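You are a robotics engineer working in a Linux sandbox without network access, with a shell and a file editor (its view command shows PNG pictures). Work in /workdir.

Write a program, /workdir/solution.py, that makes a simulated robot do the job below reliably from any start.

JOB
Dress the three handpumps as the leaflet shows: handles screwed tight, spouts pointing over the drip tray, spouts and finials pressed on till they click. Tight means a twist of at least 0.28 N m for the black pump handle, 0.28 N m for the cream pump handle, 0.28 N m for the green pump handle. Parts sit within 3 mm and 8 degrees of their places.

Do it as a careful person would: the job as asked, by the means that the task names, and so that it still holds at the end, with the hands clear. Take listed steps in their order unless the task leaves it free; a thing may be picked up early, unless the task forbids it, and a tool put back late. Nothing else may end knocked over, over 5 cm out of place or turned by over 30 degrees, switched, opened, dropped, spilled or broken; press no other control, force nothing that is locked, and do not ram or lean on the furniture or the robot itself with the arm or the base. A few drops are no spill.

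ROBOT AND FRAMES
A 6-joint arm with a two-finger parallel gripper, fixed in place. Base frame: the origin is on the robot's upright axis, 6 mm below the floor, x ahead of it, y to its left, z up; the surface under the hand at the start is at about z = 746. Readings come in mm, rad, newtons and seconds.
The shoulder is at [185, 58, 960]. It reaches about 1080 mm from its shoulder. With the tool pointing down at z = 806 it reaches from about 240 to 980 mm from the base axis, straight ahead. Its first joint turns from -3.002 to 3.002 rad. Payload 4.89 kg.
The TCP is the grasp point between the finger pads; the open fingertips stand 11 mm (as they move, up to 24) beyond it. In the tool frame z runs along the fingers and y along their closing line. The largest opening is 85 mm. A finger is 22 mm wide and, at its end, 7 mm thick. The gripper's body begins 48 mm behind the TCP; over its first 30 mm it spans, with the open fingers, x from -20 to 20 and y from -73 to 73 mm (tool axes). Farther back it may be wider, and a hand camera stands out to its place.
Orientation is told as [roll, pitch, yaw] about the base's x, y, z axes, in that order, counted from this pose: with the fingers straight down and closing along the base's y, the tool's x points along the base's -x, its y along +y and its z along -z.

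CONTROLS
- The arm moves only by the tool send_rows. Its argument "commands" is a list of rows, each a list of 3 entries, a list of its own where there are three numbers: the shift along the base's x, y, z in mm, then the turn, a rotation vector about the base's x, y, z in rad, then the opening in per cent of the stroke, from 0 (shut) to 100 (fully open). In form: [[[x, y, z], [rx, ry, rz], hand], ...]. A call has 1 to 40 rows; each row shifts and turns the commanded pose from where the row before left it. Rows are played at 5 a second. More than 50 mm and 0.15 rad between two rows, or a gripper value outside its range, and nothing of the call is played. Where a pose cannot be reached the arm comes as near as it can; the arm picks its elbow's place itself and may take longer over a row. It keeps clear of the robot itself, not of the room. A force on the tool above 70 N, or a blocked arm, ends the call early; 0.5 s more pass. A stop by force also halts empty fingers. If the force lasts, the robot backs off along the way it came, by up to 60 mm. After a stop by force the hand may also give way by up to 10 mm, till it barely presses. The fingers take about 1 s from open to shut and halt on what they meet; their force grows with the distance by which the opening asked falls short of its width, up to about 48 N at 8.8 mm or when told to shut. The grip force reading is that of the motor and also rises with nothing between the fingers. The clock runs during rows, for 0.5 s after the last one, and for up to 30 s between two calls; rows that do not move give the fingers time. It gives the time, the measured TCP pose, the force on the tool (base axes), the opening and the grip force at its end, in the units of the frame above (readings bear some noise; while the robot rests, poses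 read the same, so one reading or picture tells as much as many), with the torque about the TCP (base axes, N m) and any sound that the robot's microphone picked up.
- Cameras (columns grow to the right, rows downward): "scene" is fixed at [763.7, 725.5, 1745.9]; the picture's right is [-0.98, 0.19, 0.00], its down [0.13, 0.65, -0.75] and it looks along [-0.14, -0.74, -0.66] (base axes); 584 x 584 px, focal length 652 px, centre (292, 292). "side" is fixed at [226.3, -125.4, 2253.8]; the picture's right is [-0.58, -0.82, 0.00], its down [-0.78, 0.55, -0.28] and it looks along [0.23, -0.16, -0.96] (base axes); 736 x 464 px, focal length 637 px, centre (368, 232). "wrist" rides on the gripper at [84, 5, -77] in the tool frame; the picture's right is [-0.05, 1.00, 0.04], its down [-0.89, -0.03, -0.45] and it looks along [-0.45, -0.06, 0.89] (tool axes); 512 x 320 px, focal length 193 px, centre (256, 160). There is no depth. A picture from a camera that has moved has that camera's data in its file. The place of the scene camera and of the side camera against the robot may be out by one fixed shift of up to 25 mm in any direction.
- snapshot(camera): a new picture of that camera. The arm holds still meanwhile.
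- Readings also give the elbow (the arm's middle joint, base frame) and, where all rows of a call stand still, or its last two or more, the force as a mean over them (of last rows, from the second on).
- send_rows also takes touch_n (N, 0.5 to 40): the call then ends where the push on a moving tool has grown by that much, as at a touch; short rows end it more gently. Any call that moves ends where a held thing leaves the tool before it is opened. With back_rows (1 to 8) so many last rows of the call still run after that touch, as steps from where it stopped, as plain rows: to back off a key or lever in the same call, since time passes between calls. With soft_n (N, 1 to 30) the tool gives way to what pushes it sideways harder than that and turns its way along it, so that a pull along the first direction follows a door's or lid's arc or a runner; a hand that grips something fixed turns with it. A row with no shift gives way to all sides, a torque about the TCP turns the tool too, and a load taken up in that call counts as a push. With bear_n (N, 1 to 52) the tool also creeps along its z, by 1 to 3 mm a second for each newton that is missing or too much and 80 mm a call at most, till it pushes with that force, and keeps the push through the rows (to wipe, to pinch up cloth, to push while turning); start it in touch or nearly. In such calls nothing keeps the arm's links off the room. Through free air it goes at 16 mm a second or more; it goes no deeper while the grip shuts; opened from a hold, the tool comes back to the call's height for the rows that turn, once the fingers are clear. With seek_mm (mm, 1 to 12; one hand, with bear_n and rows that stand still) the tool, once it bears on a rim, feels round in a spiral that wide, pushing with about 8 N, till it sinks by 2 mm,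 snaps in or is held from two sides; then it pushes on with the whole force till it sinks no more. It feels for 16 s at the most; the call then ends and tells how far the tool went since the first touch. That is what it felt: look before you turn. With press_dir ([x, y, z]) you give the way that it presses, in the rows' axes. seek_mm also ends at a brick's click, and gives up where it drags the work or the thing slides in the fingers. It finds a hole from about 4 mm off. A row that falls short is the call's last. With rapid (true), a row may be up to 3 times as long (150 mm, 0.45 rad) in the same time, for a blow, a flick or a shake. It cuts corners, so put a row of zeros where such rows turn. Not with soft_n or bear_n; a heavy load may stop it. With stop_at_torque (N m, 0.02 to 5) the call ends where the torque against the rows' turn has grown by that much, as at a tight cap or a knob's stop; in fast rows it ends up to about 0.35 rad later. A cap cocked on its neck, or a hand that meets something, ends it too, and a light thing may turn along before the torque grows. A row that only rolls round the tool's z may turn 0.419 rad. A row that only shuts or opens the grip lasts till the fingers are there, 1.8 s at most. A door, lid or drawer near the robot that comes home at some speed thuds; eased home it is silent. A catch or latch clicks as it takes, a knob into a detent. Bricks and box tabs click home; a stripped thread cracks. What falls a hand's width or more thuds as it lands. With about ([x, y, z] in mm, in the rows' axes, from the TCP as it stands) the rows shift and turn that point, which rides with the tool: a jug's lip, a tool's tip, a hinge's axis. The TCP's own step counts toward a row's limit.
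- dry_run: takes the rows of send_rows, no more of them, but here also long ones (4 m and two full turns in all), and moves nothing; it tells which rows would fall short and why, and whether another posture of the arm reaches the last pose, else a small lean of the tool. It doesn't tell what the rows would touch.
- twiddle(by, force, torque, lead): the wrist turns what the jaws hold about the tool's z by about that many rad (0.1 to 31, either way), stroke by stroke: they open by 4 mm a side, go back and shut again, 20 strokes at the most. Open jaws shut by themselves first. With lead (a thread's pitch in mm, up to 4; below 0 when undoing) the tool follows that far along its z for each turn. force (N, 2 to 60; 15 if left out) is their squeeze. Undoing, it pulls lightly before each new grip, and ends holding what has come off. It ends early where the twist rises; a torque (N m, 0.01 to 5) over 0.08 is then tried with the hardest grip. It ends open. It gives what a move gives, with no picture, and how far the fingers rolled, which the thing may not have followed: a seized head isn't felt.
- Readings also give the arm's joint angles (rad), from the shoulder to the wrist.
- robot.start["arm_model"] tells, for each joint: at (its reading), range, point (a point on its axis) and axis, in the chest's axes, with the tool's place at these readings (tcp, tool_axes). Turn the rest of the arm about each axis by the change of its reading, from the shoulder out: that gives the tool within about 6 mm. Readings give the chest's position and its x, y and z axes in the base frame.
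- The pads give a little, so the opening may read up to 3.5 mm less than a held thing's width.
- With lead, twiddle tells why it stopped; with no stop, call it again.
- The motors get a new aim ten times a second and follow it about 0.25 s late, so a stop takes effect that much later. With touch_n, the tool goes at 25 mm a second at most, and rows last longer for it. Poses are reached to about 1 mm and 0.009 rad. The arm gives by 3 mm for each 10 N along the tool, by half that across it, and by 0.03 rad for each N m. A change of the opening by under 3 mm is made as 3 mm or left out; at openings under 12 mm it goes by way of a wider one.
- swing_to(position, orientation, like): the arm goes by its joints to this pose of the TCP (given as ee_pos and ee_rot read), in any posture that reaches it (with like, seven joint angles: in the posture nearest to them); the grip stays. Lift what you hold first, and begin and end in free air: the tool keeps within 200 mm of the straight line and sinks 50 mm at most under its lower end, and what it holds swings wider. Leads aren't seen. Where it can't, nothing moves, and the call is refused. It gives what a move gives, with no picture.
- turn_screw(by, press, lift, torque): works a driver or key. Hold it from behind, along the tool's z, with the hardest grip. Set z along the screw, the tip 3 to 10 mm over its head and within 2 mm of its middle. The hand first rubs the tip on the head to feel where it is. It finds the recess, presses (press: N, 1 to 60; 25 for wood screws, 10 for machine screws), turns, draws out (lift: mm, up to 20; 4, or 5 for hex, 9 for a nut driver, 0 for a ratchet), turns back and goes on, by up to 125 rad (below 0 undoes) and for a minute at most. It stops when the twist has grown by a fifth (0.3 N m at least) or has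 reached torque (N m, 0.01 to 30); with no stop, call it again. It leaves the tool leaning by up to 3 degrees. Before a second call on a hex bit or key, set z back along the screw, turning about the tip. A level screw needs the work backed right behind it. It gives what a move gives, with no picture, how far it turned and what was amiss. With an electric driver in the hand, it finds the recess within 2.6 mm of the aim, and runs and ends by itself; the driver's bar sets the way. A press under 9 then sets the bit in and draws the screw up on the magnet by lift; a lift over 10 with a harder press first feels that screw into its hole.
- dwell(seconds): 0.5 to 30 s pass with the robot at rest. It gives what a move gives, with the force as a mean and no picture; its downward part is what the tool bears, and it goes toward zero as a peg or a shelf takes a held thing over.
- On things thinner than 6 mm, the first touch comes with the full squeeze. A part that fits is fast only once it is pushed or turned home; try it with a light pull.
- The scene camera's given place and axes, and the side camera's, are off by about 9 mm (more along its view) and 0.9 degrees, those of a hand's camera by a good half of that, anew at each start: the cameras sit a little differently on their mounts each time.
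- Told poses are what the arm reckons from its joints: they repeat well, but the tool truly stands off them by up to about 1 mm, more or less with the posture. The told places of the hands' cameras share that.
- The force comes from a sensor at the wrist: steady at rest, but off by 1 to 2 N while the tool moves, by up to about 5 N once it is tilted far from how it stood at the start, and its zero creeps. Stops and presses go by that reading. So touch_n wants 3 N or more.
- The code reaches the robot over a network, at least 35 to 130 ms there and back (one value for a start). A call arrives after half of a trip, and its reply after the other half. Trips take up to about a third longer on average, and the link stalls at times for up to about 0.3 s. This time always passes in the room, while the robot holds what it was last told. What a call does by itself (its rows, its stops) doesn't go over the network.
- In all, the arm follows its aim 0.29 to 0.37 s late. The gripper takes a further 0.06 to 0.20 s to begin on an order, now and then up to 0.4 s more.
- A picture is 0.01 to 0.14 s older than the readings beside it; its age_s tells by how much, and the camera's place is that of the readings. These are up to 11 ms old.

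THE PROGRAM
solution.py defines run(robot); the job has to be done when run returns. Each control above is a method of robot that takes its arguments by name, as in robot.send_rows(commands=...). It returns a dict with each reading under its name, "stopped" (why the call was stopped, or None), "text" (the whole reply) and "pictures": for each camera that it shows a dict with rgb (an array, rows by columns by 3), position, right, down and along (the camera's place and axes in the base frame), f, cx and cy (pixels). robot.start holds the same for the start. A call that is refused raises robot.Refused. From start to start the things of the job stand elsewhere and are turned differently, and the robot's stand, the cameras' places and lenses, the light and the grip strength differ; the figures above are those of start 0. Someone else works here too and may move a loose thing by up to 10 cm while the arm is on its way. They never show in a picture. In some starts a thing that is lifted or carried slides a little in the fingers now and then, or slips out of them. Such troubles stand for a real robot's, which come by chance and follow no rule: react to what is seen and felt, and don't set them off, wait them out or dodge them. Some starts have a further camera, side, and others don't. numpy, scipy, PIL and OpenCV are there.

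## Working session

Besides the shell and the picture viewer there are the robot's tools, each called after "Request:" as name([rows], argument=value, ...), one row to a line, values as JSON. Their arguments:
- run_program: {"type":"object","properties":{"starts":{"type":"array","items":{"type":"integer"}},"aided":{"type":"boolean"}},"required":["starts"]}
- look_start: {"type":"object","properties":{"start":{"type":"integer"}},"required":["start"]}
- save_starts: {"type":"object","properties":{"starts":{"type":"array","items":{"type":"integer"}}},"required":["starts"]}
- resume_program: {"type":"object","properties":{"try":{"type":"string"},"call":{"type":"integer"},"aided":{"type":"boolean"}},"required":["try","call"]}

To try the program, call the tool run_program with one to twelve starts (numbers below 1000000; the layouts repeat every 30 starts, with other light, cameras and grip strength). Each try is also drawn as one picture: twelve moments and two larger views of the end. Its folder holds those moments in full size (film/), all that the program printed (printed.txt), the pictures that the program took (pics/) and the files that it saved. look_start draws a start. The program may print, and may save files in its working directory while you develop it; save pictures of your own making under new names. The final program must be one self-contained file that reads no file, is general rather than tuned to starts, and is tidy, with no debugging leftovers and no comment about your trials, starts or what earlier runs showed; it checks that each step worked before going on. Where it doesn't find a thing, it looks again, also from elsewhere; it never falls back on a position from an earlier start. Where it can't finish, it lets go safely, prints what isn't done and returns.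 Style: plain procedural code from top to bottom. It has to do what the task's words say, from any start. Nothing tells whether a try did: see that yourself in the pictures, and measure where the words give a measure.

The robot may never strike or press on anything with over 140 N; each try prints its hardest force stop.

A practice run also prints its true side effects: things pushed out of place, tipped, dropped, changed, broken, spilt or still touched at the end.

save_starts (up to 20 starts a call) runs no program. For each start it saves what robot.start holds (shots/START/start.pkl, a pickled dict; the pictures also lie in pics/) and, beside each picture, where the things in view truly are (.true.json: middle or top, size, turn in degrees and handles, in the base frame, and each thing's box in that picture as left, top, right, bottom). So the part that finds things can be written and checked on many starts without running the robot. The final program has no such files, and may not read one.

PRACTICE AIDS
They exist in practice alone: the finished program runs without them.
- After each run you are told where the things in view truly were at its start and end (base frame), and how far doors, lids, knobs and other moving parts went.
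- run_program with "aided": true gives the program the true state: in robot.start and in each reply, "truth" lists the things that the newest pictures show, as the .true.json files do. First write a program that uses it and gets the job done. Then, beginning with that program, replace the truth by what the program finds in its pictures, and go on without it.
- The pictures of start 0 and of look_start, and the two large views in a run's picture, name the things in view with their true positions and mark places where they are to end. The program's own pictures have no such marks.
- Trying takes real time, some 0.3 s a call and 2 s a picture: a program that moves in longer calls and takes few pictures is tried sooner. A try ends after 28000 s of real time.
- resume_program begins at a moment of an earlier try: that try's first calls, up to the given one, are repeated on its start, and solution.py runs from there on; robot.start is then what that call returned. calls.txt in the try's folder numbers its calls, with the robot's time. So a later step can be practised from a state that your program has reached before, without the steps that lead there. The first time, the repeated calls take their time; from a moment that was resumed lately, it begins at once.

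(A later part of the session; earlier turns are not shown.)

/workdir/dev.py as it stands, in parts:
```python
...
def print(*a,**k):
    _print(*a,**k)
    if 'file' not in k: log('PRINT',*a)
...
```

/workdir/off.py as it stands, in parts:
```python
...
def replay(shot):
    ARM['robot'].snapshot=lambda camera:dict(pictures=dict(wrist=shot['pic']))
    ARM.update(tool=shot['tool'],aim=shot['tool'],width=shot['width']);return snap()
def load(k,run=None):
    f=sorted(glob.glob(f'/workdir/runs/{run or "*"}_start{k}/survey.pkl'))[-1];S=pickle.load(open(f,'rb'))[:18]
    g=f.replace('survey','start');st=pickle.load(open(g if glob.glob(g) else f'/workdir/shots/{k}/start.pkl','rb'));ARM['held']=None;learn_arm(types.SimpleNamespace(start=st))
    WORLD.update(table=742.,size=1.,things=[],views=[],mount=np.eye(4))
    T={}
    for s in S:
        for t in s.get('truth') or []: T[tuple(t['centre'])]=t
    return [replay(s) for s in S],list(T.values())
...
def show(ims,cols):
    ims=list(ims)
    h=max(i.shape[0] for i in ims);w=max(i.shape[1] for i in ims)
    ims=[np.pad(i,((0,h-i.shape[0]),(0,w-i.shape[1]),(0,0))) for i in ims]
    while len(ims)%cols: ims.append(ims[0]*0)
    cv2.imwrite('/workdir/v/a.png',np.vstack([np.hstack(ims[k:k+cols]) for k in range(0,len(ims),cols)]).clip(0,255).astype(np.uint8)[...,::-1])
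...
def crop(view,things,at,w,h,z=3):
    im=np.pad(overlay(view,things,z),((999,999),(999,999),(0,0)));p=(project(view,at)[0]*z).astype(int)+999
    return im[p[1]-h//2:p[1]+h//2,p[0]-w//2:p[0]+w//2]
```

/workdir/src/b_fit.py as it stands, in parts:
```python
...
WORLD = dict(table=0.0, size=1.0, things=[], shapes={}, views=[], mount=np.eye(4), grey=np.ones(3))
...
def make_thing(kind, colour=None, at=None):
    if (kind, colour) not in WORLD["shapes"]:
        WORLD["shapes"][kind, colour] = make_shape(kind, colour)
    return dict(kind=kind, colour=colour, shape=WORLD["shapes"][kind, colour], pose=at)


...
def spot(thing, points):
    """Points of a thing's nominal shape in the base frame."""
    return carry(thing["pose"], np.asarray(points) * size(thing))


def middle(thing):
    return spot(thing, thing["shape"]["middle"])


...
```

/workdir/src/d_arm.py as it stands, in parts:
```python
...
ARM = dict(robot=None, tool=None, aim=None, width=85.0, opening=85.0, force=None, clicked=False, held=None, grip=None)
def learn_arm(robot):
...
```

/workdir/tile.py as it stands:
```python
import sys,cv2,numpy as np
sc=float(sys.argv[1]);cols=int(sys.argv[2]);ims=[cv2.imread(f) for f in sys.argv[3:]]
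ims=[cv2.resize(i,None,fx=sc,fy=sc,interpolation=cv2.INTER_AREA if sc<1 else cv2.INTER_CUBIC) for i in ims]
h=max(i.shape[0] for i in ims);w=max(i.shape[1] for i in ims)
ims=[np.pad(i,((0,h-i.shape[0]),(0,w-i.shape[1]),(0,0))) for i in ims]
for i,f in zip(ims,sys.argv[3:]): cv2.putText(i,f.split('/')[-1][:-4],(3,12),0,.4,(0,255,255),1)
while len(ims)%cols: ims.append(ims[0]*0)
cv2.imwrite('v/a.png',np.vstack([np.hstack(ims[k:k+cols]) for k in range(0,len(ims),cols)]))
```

```bash
cd /workdir; cat v/l1 v/l2 | grep -v dz; grep -v '   \. ' runs/018_start0/log.txt | grep -v 'no place' | cut -c1-175;  grep -v '   \. ' runs/018_start26/log.txt | grep tray| head -5| cut -c1-175; ls runs/018_start0 runs/018_start27 | grep jpg | tr '\n' ' '
```

```text
1 45s ASIDE(tray) black handle c0 0/11 z110 o18
2 45s ASIDE(handle) black handle c7 33/32 z110 o18 | ASIDE(handle) green handle c10 15/15 z126 o18
3 133s ASIDE(tray) green handle c0 0/2 z110 o18 | spout c15 33/32 z90 o18 | blue clip c24 58-/58- z50 o16 | ASIDE(handle) green handle c5 33/33 z110 o18 | green handle c20 24-/63 z65 o18 | finial c9 45-/45- z8 o18
4 51s black handle c27 33-/56 z35 o17
5 85s ASIDE(tray) cream handle c11 0/5 z65 o8 | black handle c18 45/50- z110 o18
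6 55s ASIDE(tray) green handle c0 0/3 z110 o18
7 60s ASIDE(handle) cream handle c6 19/19 z110 o18
8 52s ASIDE(handle) green handle c2 12/12 z110 o18
16 43s ASIDE(spout) finial c1 12/12 z8 o18 | green handle c17 28-/63 z110 o18 NOFLIGHT
9 57s ASIDE(tray) cream handle c5 0/10 z65 o17 | ASIDE(collar) collar c2 12-/12- z5 o18 | cream handle c19 28-/63 z90 o18 | FAIL finial | FAIL finial
10 130s ferrule c29 58-/58- z21 o18 | cream handle c19 24-/63 z65 o17 | finial c7 33/33 z8 o18
11 77s ASIDE(collar) collar c7 24/24 z5 o17 | ferrule c12 12/12 z21 o9 | ASIDE(handle) green handle c10 28/28 z110 o18 | green handle c9 33-/54 z110 o18 NOFLIGHT | finial c9 45/45 z8 o18 | finial c18 45-/45- z8 o9 | finial c11 45-/45- z8 o18
12 90s ASIDE(tray) collar c0 0/0 z5 o18 | ASIDE(tray) ferrule c0 0/0 z14 o18 | ASIDE(tray) ferrule c0 0/0 z14 o18 | FAIL green handle
13 54s ASIDE(tray) black handle c0 0/8 z110 o18 | spout c15 24-/25- z90 o18 | ASIDE(collar) collar c1 0/0 z5 o18 | ASIDE(collar) cream handle c0 0/13 z110 o18 | ASIDE(clip) red clip c12 33/33 z9 o18
14 70s collar c14 45-/45- z5 o18 | blue clip c10 33-/33- z52 o18 | cream handle c25 28-/62 z65 o18 | ASIDE(handle) finial c1 12/12 z8 o18 | ASIDE(handle) green handle c7 33/33 z90 o18
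15 66s ASIDE(tray) collar c0 0/0 z5 o17 | ASIDE(tray) collar c0 0/0 z5 o17 | ASIDE(tray) collar c0 0/0 z5 o17 | ASIDE(tray) collar c0 0/0 z5 o17 | ASIDE(tray) collar c0 0/0 z5 o17 | ASIDE(tray) collar c0 0/0 z5 o17 | LOOP | ASIDE(spout) black handle c2 0/12 z126 o18 | cream handle c10 45-/40 z126 o18 NOFLIGHT | green handle c9 33-/55 z110 o18 NOFLIGHT
  35   76.6 FILL tray (0, 120.8, 4)
  35   76.6 PLAN tray seat c2 0/0 hold (0, 28, 14) open 20/18 r 481 cpu 3
  37   84.0 check tray moved(tool) [ 1.2 -0.5  0. ] [-0.  -0.   0.4] edge 0.77 paint 0.84 TRUE-est(tool) [-0.3  0.3  0.8] tilt 0/0 yaw 0
  41   90.4 check tray moved(tool) [ 0.3 -0.2 -0. ] [0.  0.  0.5] edge 0.57 paint 0.83 TRUE-est(tool) [-0.6  0.5  0.8] tilt 0/0 yaw 1
  48  104.2 inhand tray moved(tool) [-0.   0.4  0. ] [ 0.4 -0.  -0. ] edge 0.79 paint 0.57 TRUE-est(tool) [-1.8  0.8  0.9] tilt 0/0 yaw 0
  51  109.0 inhand tray moved(tool) [-0.   0.3 -0. ] [ 0.3 -0.1 -0. ] edge 0.82 paint 0.48 TRUE-est(tool) [-1.3  0.2  0.3] tilt 1/0 yaw -0
  57  124.7 INSERTED tray [2.5 0.6 2. ] [1.2 0.2 0.2]
  60  128.0 check tray moved(tool) [-2.  -0.3 -0. ] [-0.   0.   0.5] edge 0.87 paint 0.76 TRUE-est(tool) [ 0.7 -0.1  0.6] tilt 0/1 yaw 0
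  60  128.0 FILL grid (0, 120.8, 6)
  60  128.0 PLAN grid seat c3 0/0 hold (-55, 0, 23) open 29/27 r 662 cpu 0
  62  131.8 check grid moved(tool) [ 0.2  0.3 -0. ] [-0.   0.   0.1] edge 0.80 paint 0.93 TRUE-est(tool) [0.  0.3 0.5] tilt 0/0 yaw 0
  66  137.8 check grid moved(tool) [-0.4  0.4 -0. ] [ 0.  -0.  -0.1] edge 0.74 paint 0.82 TRUE-est(tool) [ 0.4 -0.1  0.5] tilt 0/0 yaw 0
  73  149.0 inhand grid moved(tool) [-0.2 -0.   0.6] [ 0.2 -0.4  0.2] edge 0.74 paint 0.91 TRUE-est(tool) [ 0.4 -0.2 -0.3] tilt 0/0 yaw 0
  77  154.3 inhand grid moved(tool) [ 0.2 -0.2  0.5] [ 0.6 -1.  -1. ] edge 0.67 paint 0.90 TRUE-est(tool) [ 0.7  0.1 -0.8] tilt 1/1 yaw 0
  81  164.4 INSERTED grid [ 4.  -0.9  2.9] [-0.6 -0.6 -0.4]
  84  167.7 check grid moved(tool) [ 0.2 -0.3 -0. ] [ 0.   0.  -0.1] edge 0.70 paint 0.86 TRUE-est(tool) [ 0.5  0.3 -0.9] tilt 0/1 yaw 0
  84  167.7 FILL spout (-110, 55, 30.5)
  84  167.7 PLAN spout seat c6 24/26 hold (0, 0, 38) open 28/26 r 629 cpu 5
  86  177.3 check spout moved(tool) [ 0.6 -0.3 -0.3] [ 0.3  0.  -0.1] edge 0.69 paint 0.82 TRUE-est(tool) [-0.2 -0.7  0.1] tilt 2/2 yaw -0
  89  185.3 check spout moved(tool) [-2.2 -0.2  1. ] [ 0.1 -0.  -0.2] edge 0.55 paint 0.71 TRUE-est(tool) [ 2.  -0.5 -0.8] tilt 2/2 yaw -0
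  97  199.5 inhand spout moved(tool) [-3.7 -0.2 12.8] [ 0.1  8.9 -0. ] edge 0.45 paint 0.59 TRUE-est(tool) [  5.8  -0.2 -14.7] tilt 0/9 yaw 1
  97  199.5 PRINT Trouble with the spout: the spout has slid too far in the fingers.
  97  199.5 PRINT Not done: spout
  35   80.4 FILL tray (0, 120.8, 4)
  52  117.1 PLAN tray seat c2 0/0 hold (0, -28, 14) open 20/18 r 481 cpu 2
  54  125.0 check tray moved(tool) [ 1.   0.1 -0. ] [-0.   0.  -0.1] edge 0.78 paint 0.62 TRUE-est(tool) [-2.3 -0.9 -0.3] tilt 0/0 yaw 180
  58  131.7 check tray moved(tool) [0. 0. 0.] [0. 0. 0.] edge 0.74 paint 0.17 TRUE-est(tool) [-2.3 -0.9 -0.3] tilt 0/0 yaw 180
  58  131.7 PRINT Trouble with the tray: the tray is not where it was.
d0037_check_tray.jpg d0041_check_tray.jpg d0048_inhand_tray.jpg d0051_inhand_tray.jpg d0060_check_tray.jpg d0062_check_grid.jpg d0066_check_grid.jpg d0073_inhand_grid.jpg d0077_inhand_grid.jpg d0084_check_grid.jpg d0086_check_spout.jpg d0089_check_spout.jpg d0097_inhand_spout.jpg d0037_check_tray.jpg d0040_check_tray.jpg d0047_inhand_tray.jpg d0050_inhand_tray.jpg d0057_check_tray.jpg d0059_check_grid.jpg d0062_check_grid.jpg d0069_inhand_grid.jpg d0073_inhand_grid.jpg d0080_check_grid.jpg d0082_check_spout.jpg d0086_check_spout.jpg d0094_inhand_spout.jpg d0098_inhand_spout.jpg d0109_check_spout.jpg d0111_check_spout.jpg d0115_check_spout.jpg d0122_inhand_spout.jpg 
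```

```bash
cd /workdir; python3 tile.py .75 2 runs/018_start0/d0086* runs/018_start0/d0089* runs/018_start0/d0097* runs/018_start27/d0098* runs/018_start26/d0058* runs/018_start0/d0051*; sed -n '/inhand tray/,/INSERTED grid/p' runs/018_start0/log.txt | grep -v 'check\|inhand' | cut -c1-190 | awk '$1>50&&$1<58 || $1>77';  grep -v 'no place' runs/018_start27/log.txt | awk '$1>93&&$1<110' | cut -c1-190
```

```text
  52  110.4     . (3, array([-0.2, -3.1, -4. ])) {'touch_n': 4} p [644.8, -467.4, 799.3] F [0.1, 0.5, -0.5] T [-0.09, 0.0, 0.01] w 2.9    
  53  111.5     . (2, array([-0.3,  3. , -0.9])) {'touch_n': 6} p [644.4, -464.1, 797.9] F [-0.2, -0.1, -1.0] T [0.0, -0.05, -0.02] w 2.9    
  54  112.5     . (2, array([ 0. , -0.3,  0.5])) {'touch_n': 6} p [644.6, -464.0, 798.8] F [-0.5, 0.3, -0.4] T [-0.06, -0.11, -0.02] w 2.9    
  55  114.2     . (9, array([  0.,   0., -20.])) {'touch_n': 4} p [644.9, -464.5, 791.6] F [-0.5, 0.6, -0.1] T [-0.15, 0.0, -0.06] w 2.9 stopped in row 6: the force on the tool changed by as
  56  123.6     . (5, array([0., 0., 0.])) {'bear_n': 8, 'seek_mm': 3, 'press_dir': [0, 0, -1]} p [647.0, -464.3, 785.4] F [-1.9, 0.3, 0.8] T [-0.08, -0.09, -0.13] w 2.9 stopped in row 5: it
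  57  124.7     . (4, array([ 0.,  0., -7.])) {'touch_n': 4} p [647.0, -464.3, 785.4] F [-1.4, 0.4, -0.1] T [-0.09, -0.06, -0.17] w 2.9 stopped in row 2: the force on the tool changed by as 
  57  124.7 INSERTED tray [2.5 0.6 2. ] [1.2 0.2 0.2]
  78  155.7     . (3, array([ 0.2,  0.3, -5. ])) {'touch_n': 4} p [591.0, -487.2, 816.9] F [-0.3, 0.5, -1.0] T [-0.18, 0.01, -0.02] w 13.1    
  79  157.0     . (13, array([  0. ,   0. , -29.2])) {'touch_n': 4} p [591.2, -487.3, 812.8] F [0.5, 0.5, 0.3] T [-0.16, 0.09, -0.02] w 13.1 stopped in row 4: the force on the tool changed b
  80  163.2     . (5, array([0., 0., 0.])) {'bear_n': 8, 'seek_mm': 3, 'press_dir': [0, 0, -1]} p [593.8, -487.8, 795.8] F [-0.4, 1.1, 1.2] T [-0.29, 0.11, -0.01] w 13.1 stopped in row 5: it
  81  164.4     . (5, array([ 0.,  0., -8.])) {'touch_n': 4} p [593.7, -487.8, 795.7] F [-0.2, 0.6, 0.8] T [-0.16, 0.04, -0.04] w 13.1 stopped in row 3: the force on the tool changed by as m
  81  164.4 INSERTED grid [ 4.  -0.9  2.9] [-0.6 -0.6 -0.4]
  94  205.7 inhand spout moved(tool) [ 0.   0.1 -0.1] [-0.1 -0.2  0. ] edge 0.34 paint 0.66 TRUE-est(tool) [ 1.9  0.7 -2.6] tilt 1/0 yaw 1
  95  208.3     . (9, array([ -0.1,  -0.1, -38.7])) {'touch_n': 6} p [681.9, -445.4, 863.5] F [-1.1, -1.3, -0.5] T [0.19, -0.1, 0.15] w 9.5    
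  96  209.4     . (2, array([-0.4,  0.1,  0.9])) {'touch_n': 6} p [681.3, -445.0, 864.5] F [-1.0, -1.2, -0.7] T [0.17, -0.1, 0.13] w 9.5    
  97  210.5     . (2, array([ 0.1, -0.2, -0.1])) {'touch_n': 6} p [681.3, -445.0, 864.3] F [-1.3, -1.7, -1.3] T [0.2, -0.15, 0.16] w 9.5    
  98  210.5 inhand spout moved(tool) [ 0. -0.  0.] [ 0.  0. -0.] edge 0.38 paint 0.35 TRUE-est(tool) [ 2.1 -0.2 -2.5] tilt 0/0 yaw 0
  99  212.0     . (3, array([-0. , -0.1, -5.8])) {'touch_n': 4} p [681.4, -444.8, 858.5] F [-0.8, -1.0, -0.5] T [0.14, -0.07, 0.12] w 9.5    
 100  213.1     . (2, array([-0.3, -0.6,  0.9])) {'touch_n': 6} p [680.8, -445.8, 859.3] F [-1.0, -0.6, -0.8] T [0.08, -0.1, 0.11] w 9.5    
 101  215.9     . (12, array([  0. ,   0. , -26.7])) {'touch_n': 4} p [681.6, -446.2, 839.1] F [-0.2, -1.6, 0.3] T [0.19, -0.04, 0.11] w 9.5 stopped in row 11: the force on the tool changed 
 101  215.9 INSERTED spout [ 0.1 -0.9  1.5] [0.  0.  0.1]
 102  217.4     . (4, array([ 0.,  0., -5.]))  p [681.6, -446.2, 839.0] F [-1.2, -0.1, 9.2] T [0.13, -0.03, 0.09] w 9.5    
 103  218.9     . (4, array([ 0.,  0., -5.]))  p [681.8, -446.4, 838.9] F [-1.2, -0.3, 18.6] T [0.17, -0.1, 0.13] w 9.5    
 104  220.4     . (4, array([ 0.,  0., -5.]))  p [681.9, -446.3, 838.7] F [-2.2, 0.3, 27.2] T [0.2, -0.1, 0.13] w 9.5    
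 105  221.9     . (4, array([ 0.,  0., -5.]))  p [681.8, -446.3, 837.9] F [-2.7, 1.3, 34.4] T [0.35, 0.05, 0.12] w 9.5  snap  
 106  223.6     . (5, array([ 0.2, -0.1, 18.8]))  p [681.8, -446.3, 838.0] F [-1.2, -1.3, 2.5] T [0.03, -0.33, 0.13] w 9.5    
 107  225.0     . (2, array([0., 0., 0.]))  p [681.6, -446.1, 837.6] F [-0.9, -0.9, 0.0] T [0.12, -0.1, 0.11] w 25.8    
 108  226.9     . (6, array([ 0.,  0., 40.]))  p [681.6, -446.0, 877.3] F [-0.6, -0.8, -0.3] T [0.1, -0.07, 0.07] w 25.8    
 109  226.9 check spout moved(tool) [-3.6  0.2  1.8] [-0.5  0.  -0.5] edge 0.72 paint 0.69 TRUE-est(tool) [ 5.3 -0.5 -2.9] tilt 0/1 yaw -0
 109  226.9 PLAN spout seat c9 24/25 hold (0, 0, 38) open 28/26 r 779 cpu 5
```

View /workdir/v/a.png

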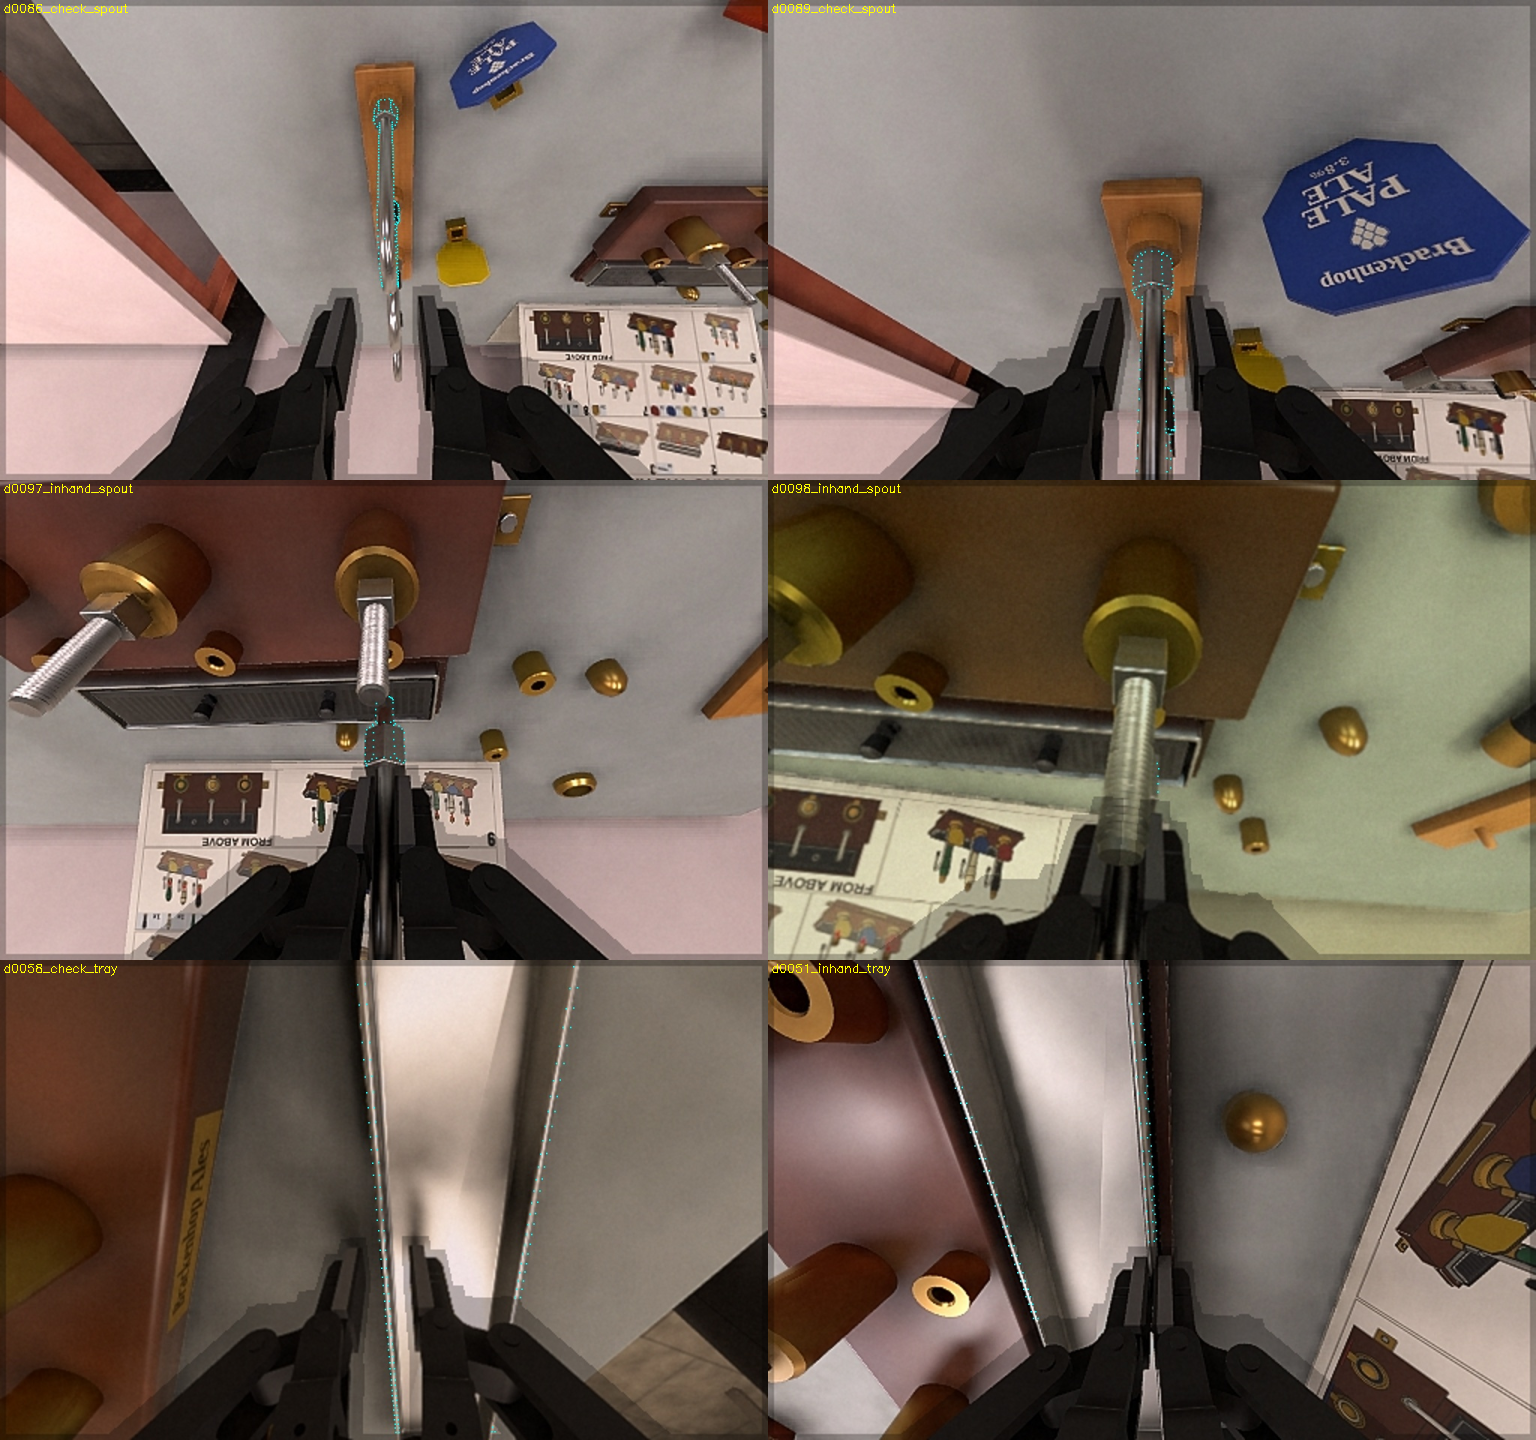

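```bash
cd /workdir; cat >> off.py <<'E'
def shot(run,n):
    d=f'/workdir/runs/{run}';s=pickle.load(open(d+'/s%04d.pkl'%n,'rb'));ARM['held']=None
    learn_arm(types.SimpleNamespace(start=pickle.load(open(d+'/start.pkl','rb'))))
    w,th,i=s['state'];WORLD.update(w);WORLD['things']=[dict(make_thing(a['kind'],a['colour']),**a) for a in th]
    return replay(s),WORLD['things'][i[0]] if i else None,s['truth']
def true_of(t,T):
    c=[q for q in T or [] if q['name'].split()[-1]==t['kind'] and (t['colour'] or '') in q['name'] and np.linalg.norm(middle(t)-q['centre'])<25]
    return c[0] if c else None
E
cat > t5.py <<'E'
from off import *
ims=[]
v,t,T=shot('018_start0',89);ims.append(crop(v,[t],spot(t,(0,0,30)),400,400,7));s=WORLD['size']
print([(q['name'],np.array(q['size'])/s) for q in T])
v,t,T=shot('018_start0',97);P=WORLD['things'][0];ims.append(crop(v,[t],spot(t,(0,0,20)),400,400,7));ims.append(crop(v,[P],spot(P,(0,15,70)),700,400,4))
v,t,T=shot('018_start0',51);P=WORLD['things'][0];ims.append(crop(v,[P,t],spot(P,(0,80,35)),700,400,4))
v,t,T=shot('018_start0',37);ims.append(crop(v,[t],spot(t,(100,0,10)),400,400,4));ims.append(crop(v,[t],spot(t,(-110,0,10)),400,400,4))
show([np.hstack(ims[:3]),np.hstack(ims[3:])],1)
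E
python3 t5.py; cat v/l1 v/l2 | grep -v dz | awk '$1>16'
```

```text
[('drip tray', array([300.1 ,  57.71,  22.04])), ('drip grid', array([287.5 ,  48.27,  30.43])), ('pillar collar', array([53.51, 53.51, 15.74])), ('red pump clip', array([66.11, 50.37, 73.45])), ('handle ferrule', array([26.23, 26.23, 28.33])), ('pillar collar', array([53.51, 53.51, 15.74])), ('blue pump clip', array([66.11, 50.37, 73.45])), ('handle ferrule', array([26.23, 26.23, 28.33])), ('pillar collar', array([53.51, 53.51, 15.74])), ('yellow pump clip', array([66.11, 50.37, 73.45])), ('handle ferrule', array([26.23, 26.23, 28.33])), ('black pump handle', array([ 37.77,  35.68, 164.74])), ('brass finial', array([25.18, 25.18, 29.38])), ('swan neck spout', array([ 17.84,  80.8 , 167.89])), ('cream pump handle', array([ 37.77,  35.68, 164.74])), ('brass finial', array([25.18, 25.18, 29.38]))]
17 39s ASIDE(tray) cream handle c0 0/10 z110 o18
18 47s ASIDE(collar) collar c0 0/0 z5 o18
20 43s 
21 41s cream handle c18 28-/72 z110 o18 | ASIDE(handle) green handle c3 24/25 z110 o18Traceback (most recent call last):
  File "/workdir/t5.py", line 7, in <module>
    v,t,T=shot('018_start0',37);ims.append(crop(v,[t],spot(t,(100,0,10)),400,400,4));ims.append(crop(v,[t],spot(t,(-110,0,10)),400,400,4))
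          ~~~~^^^^^^^^^^^^^^^^^
  File "/workdir/off.py", line 40, in shot
    d=f'/workdir/runs/{run}';s=pickle.load(open(d+'/s%04d.pkl'%n,'rb'));ARM['held']=None
                                           ~~~~^^^^^^^^^^^^^^^^^^^^^^^
FileNotFoundError: [Errno 2] No such file or directory: '/workdir/runs/018_start0/s0037.pkl'
```

View /workdir/v/a.png

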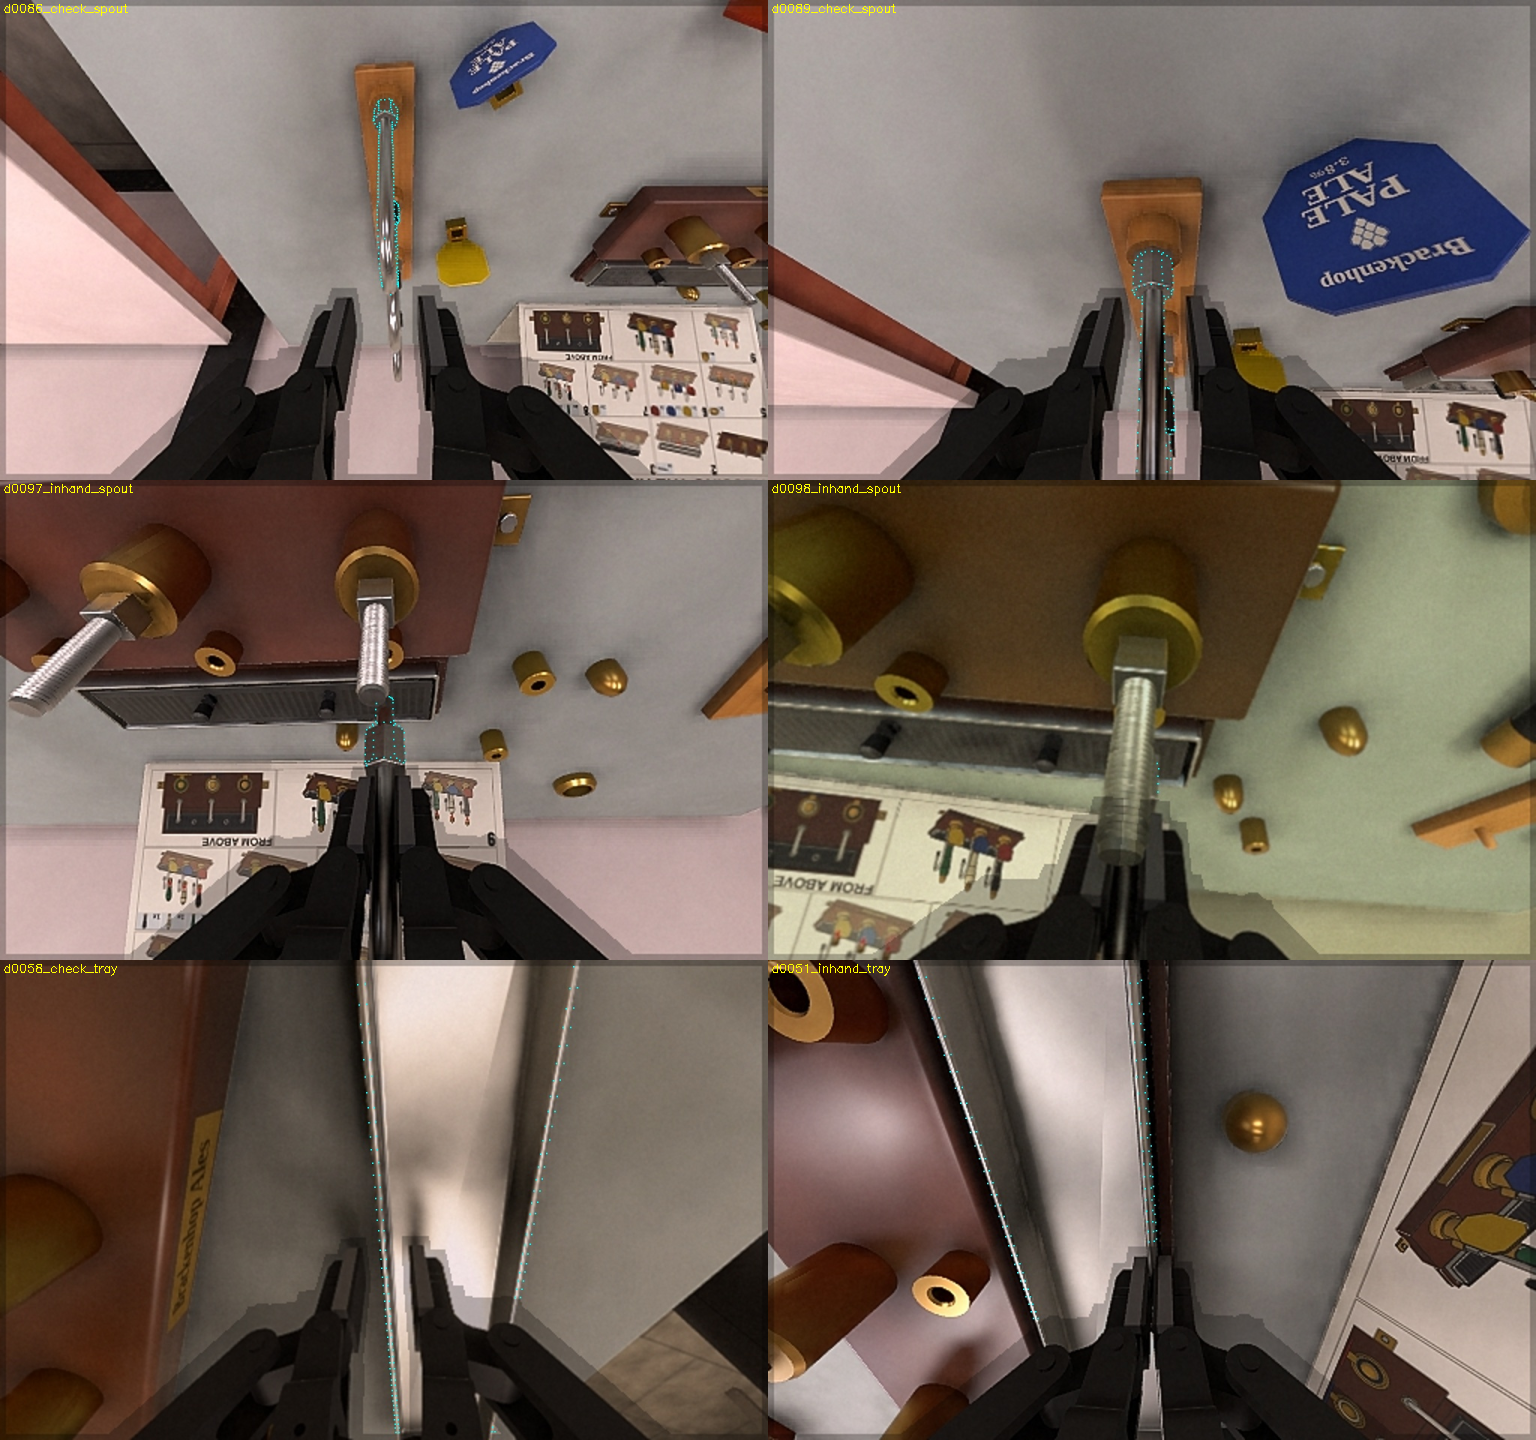

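```bash
cd /workdir; cat > t5.py <<'E'
from off import *
ims=[]
_,t0,_=shot('018_start0',86)
v,t,T=shot('018_start0',89);ims.append(crop(v,[t],spot(t,(0,0,30)),350,400,7));s=WORLD['size']
v,t,T=shot('018_start0',97);P=WORLD['things'][0];ims.append(crop(v,[t],spot(t,(0,0,20)),350,400,7));ims.append(crop(v,[P],spot(P,(0,15,70)),700,400,4))
v,t,T=shot('018_start0',51);P=WORLD['things'][0];ims.append(crop(v,[P,t],spot(P,(0,80,35)),600,400,4))
v,t,T=shot('018_start26',54);ims.append(crop(v,[t],spot(t,(120,0,10)),400,400,4));ims.append(crop(v,[t],spot(t,(-120,0,10)),400,400,4))
show([np.hstack(ims[:3]),np.hstack(ims[3:])],1)
E
python3 t5.py || rm v/a.png
```

```text
(no output)
```

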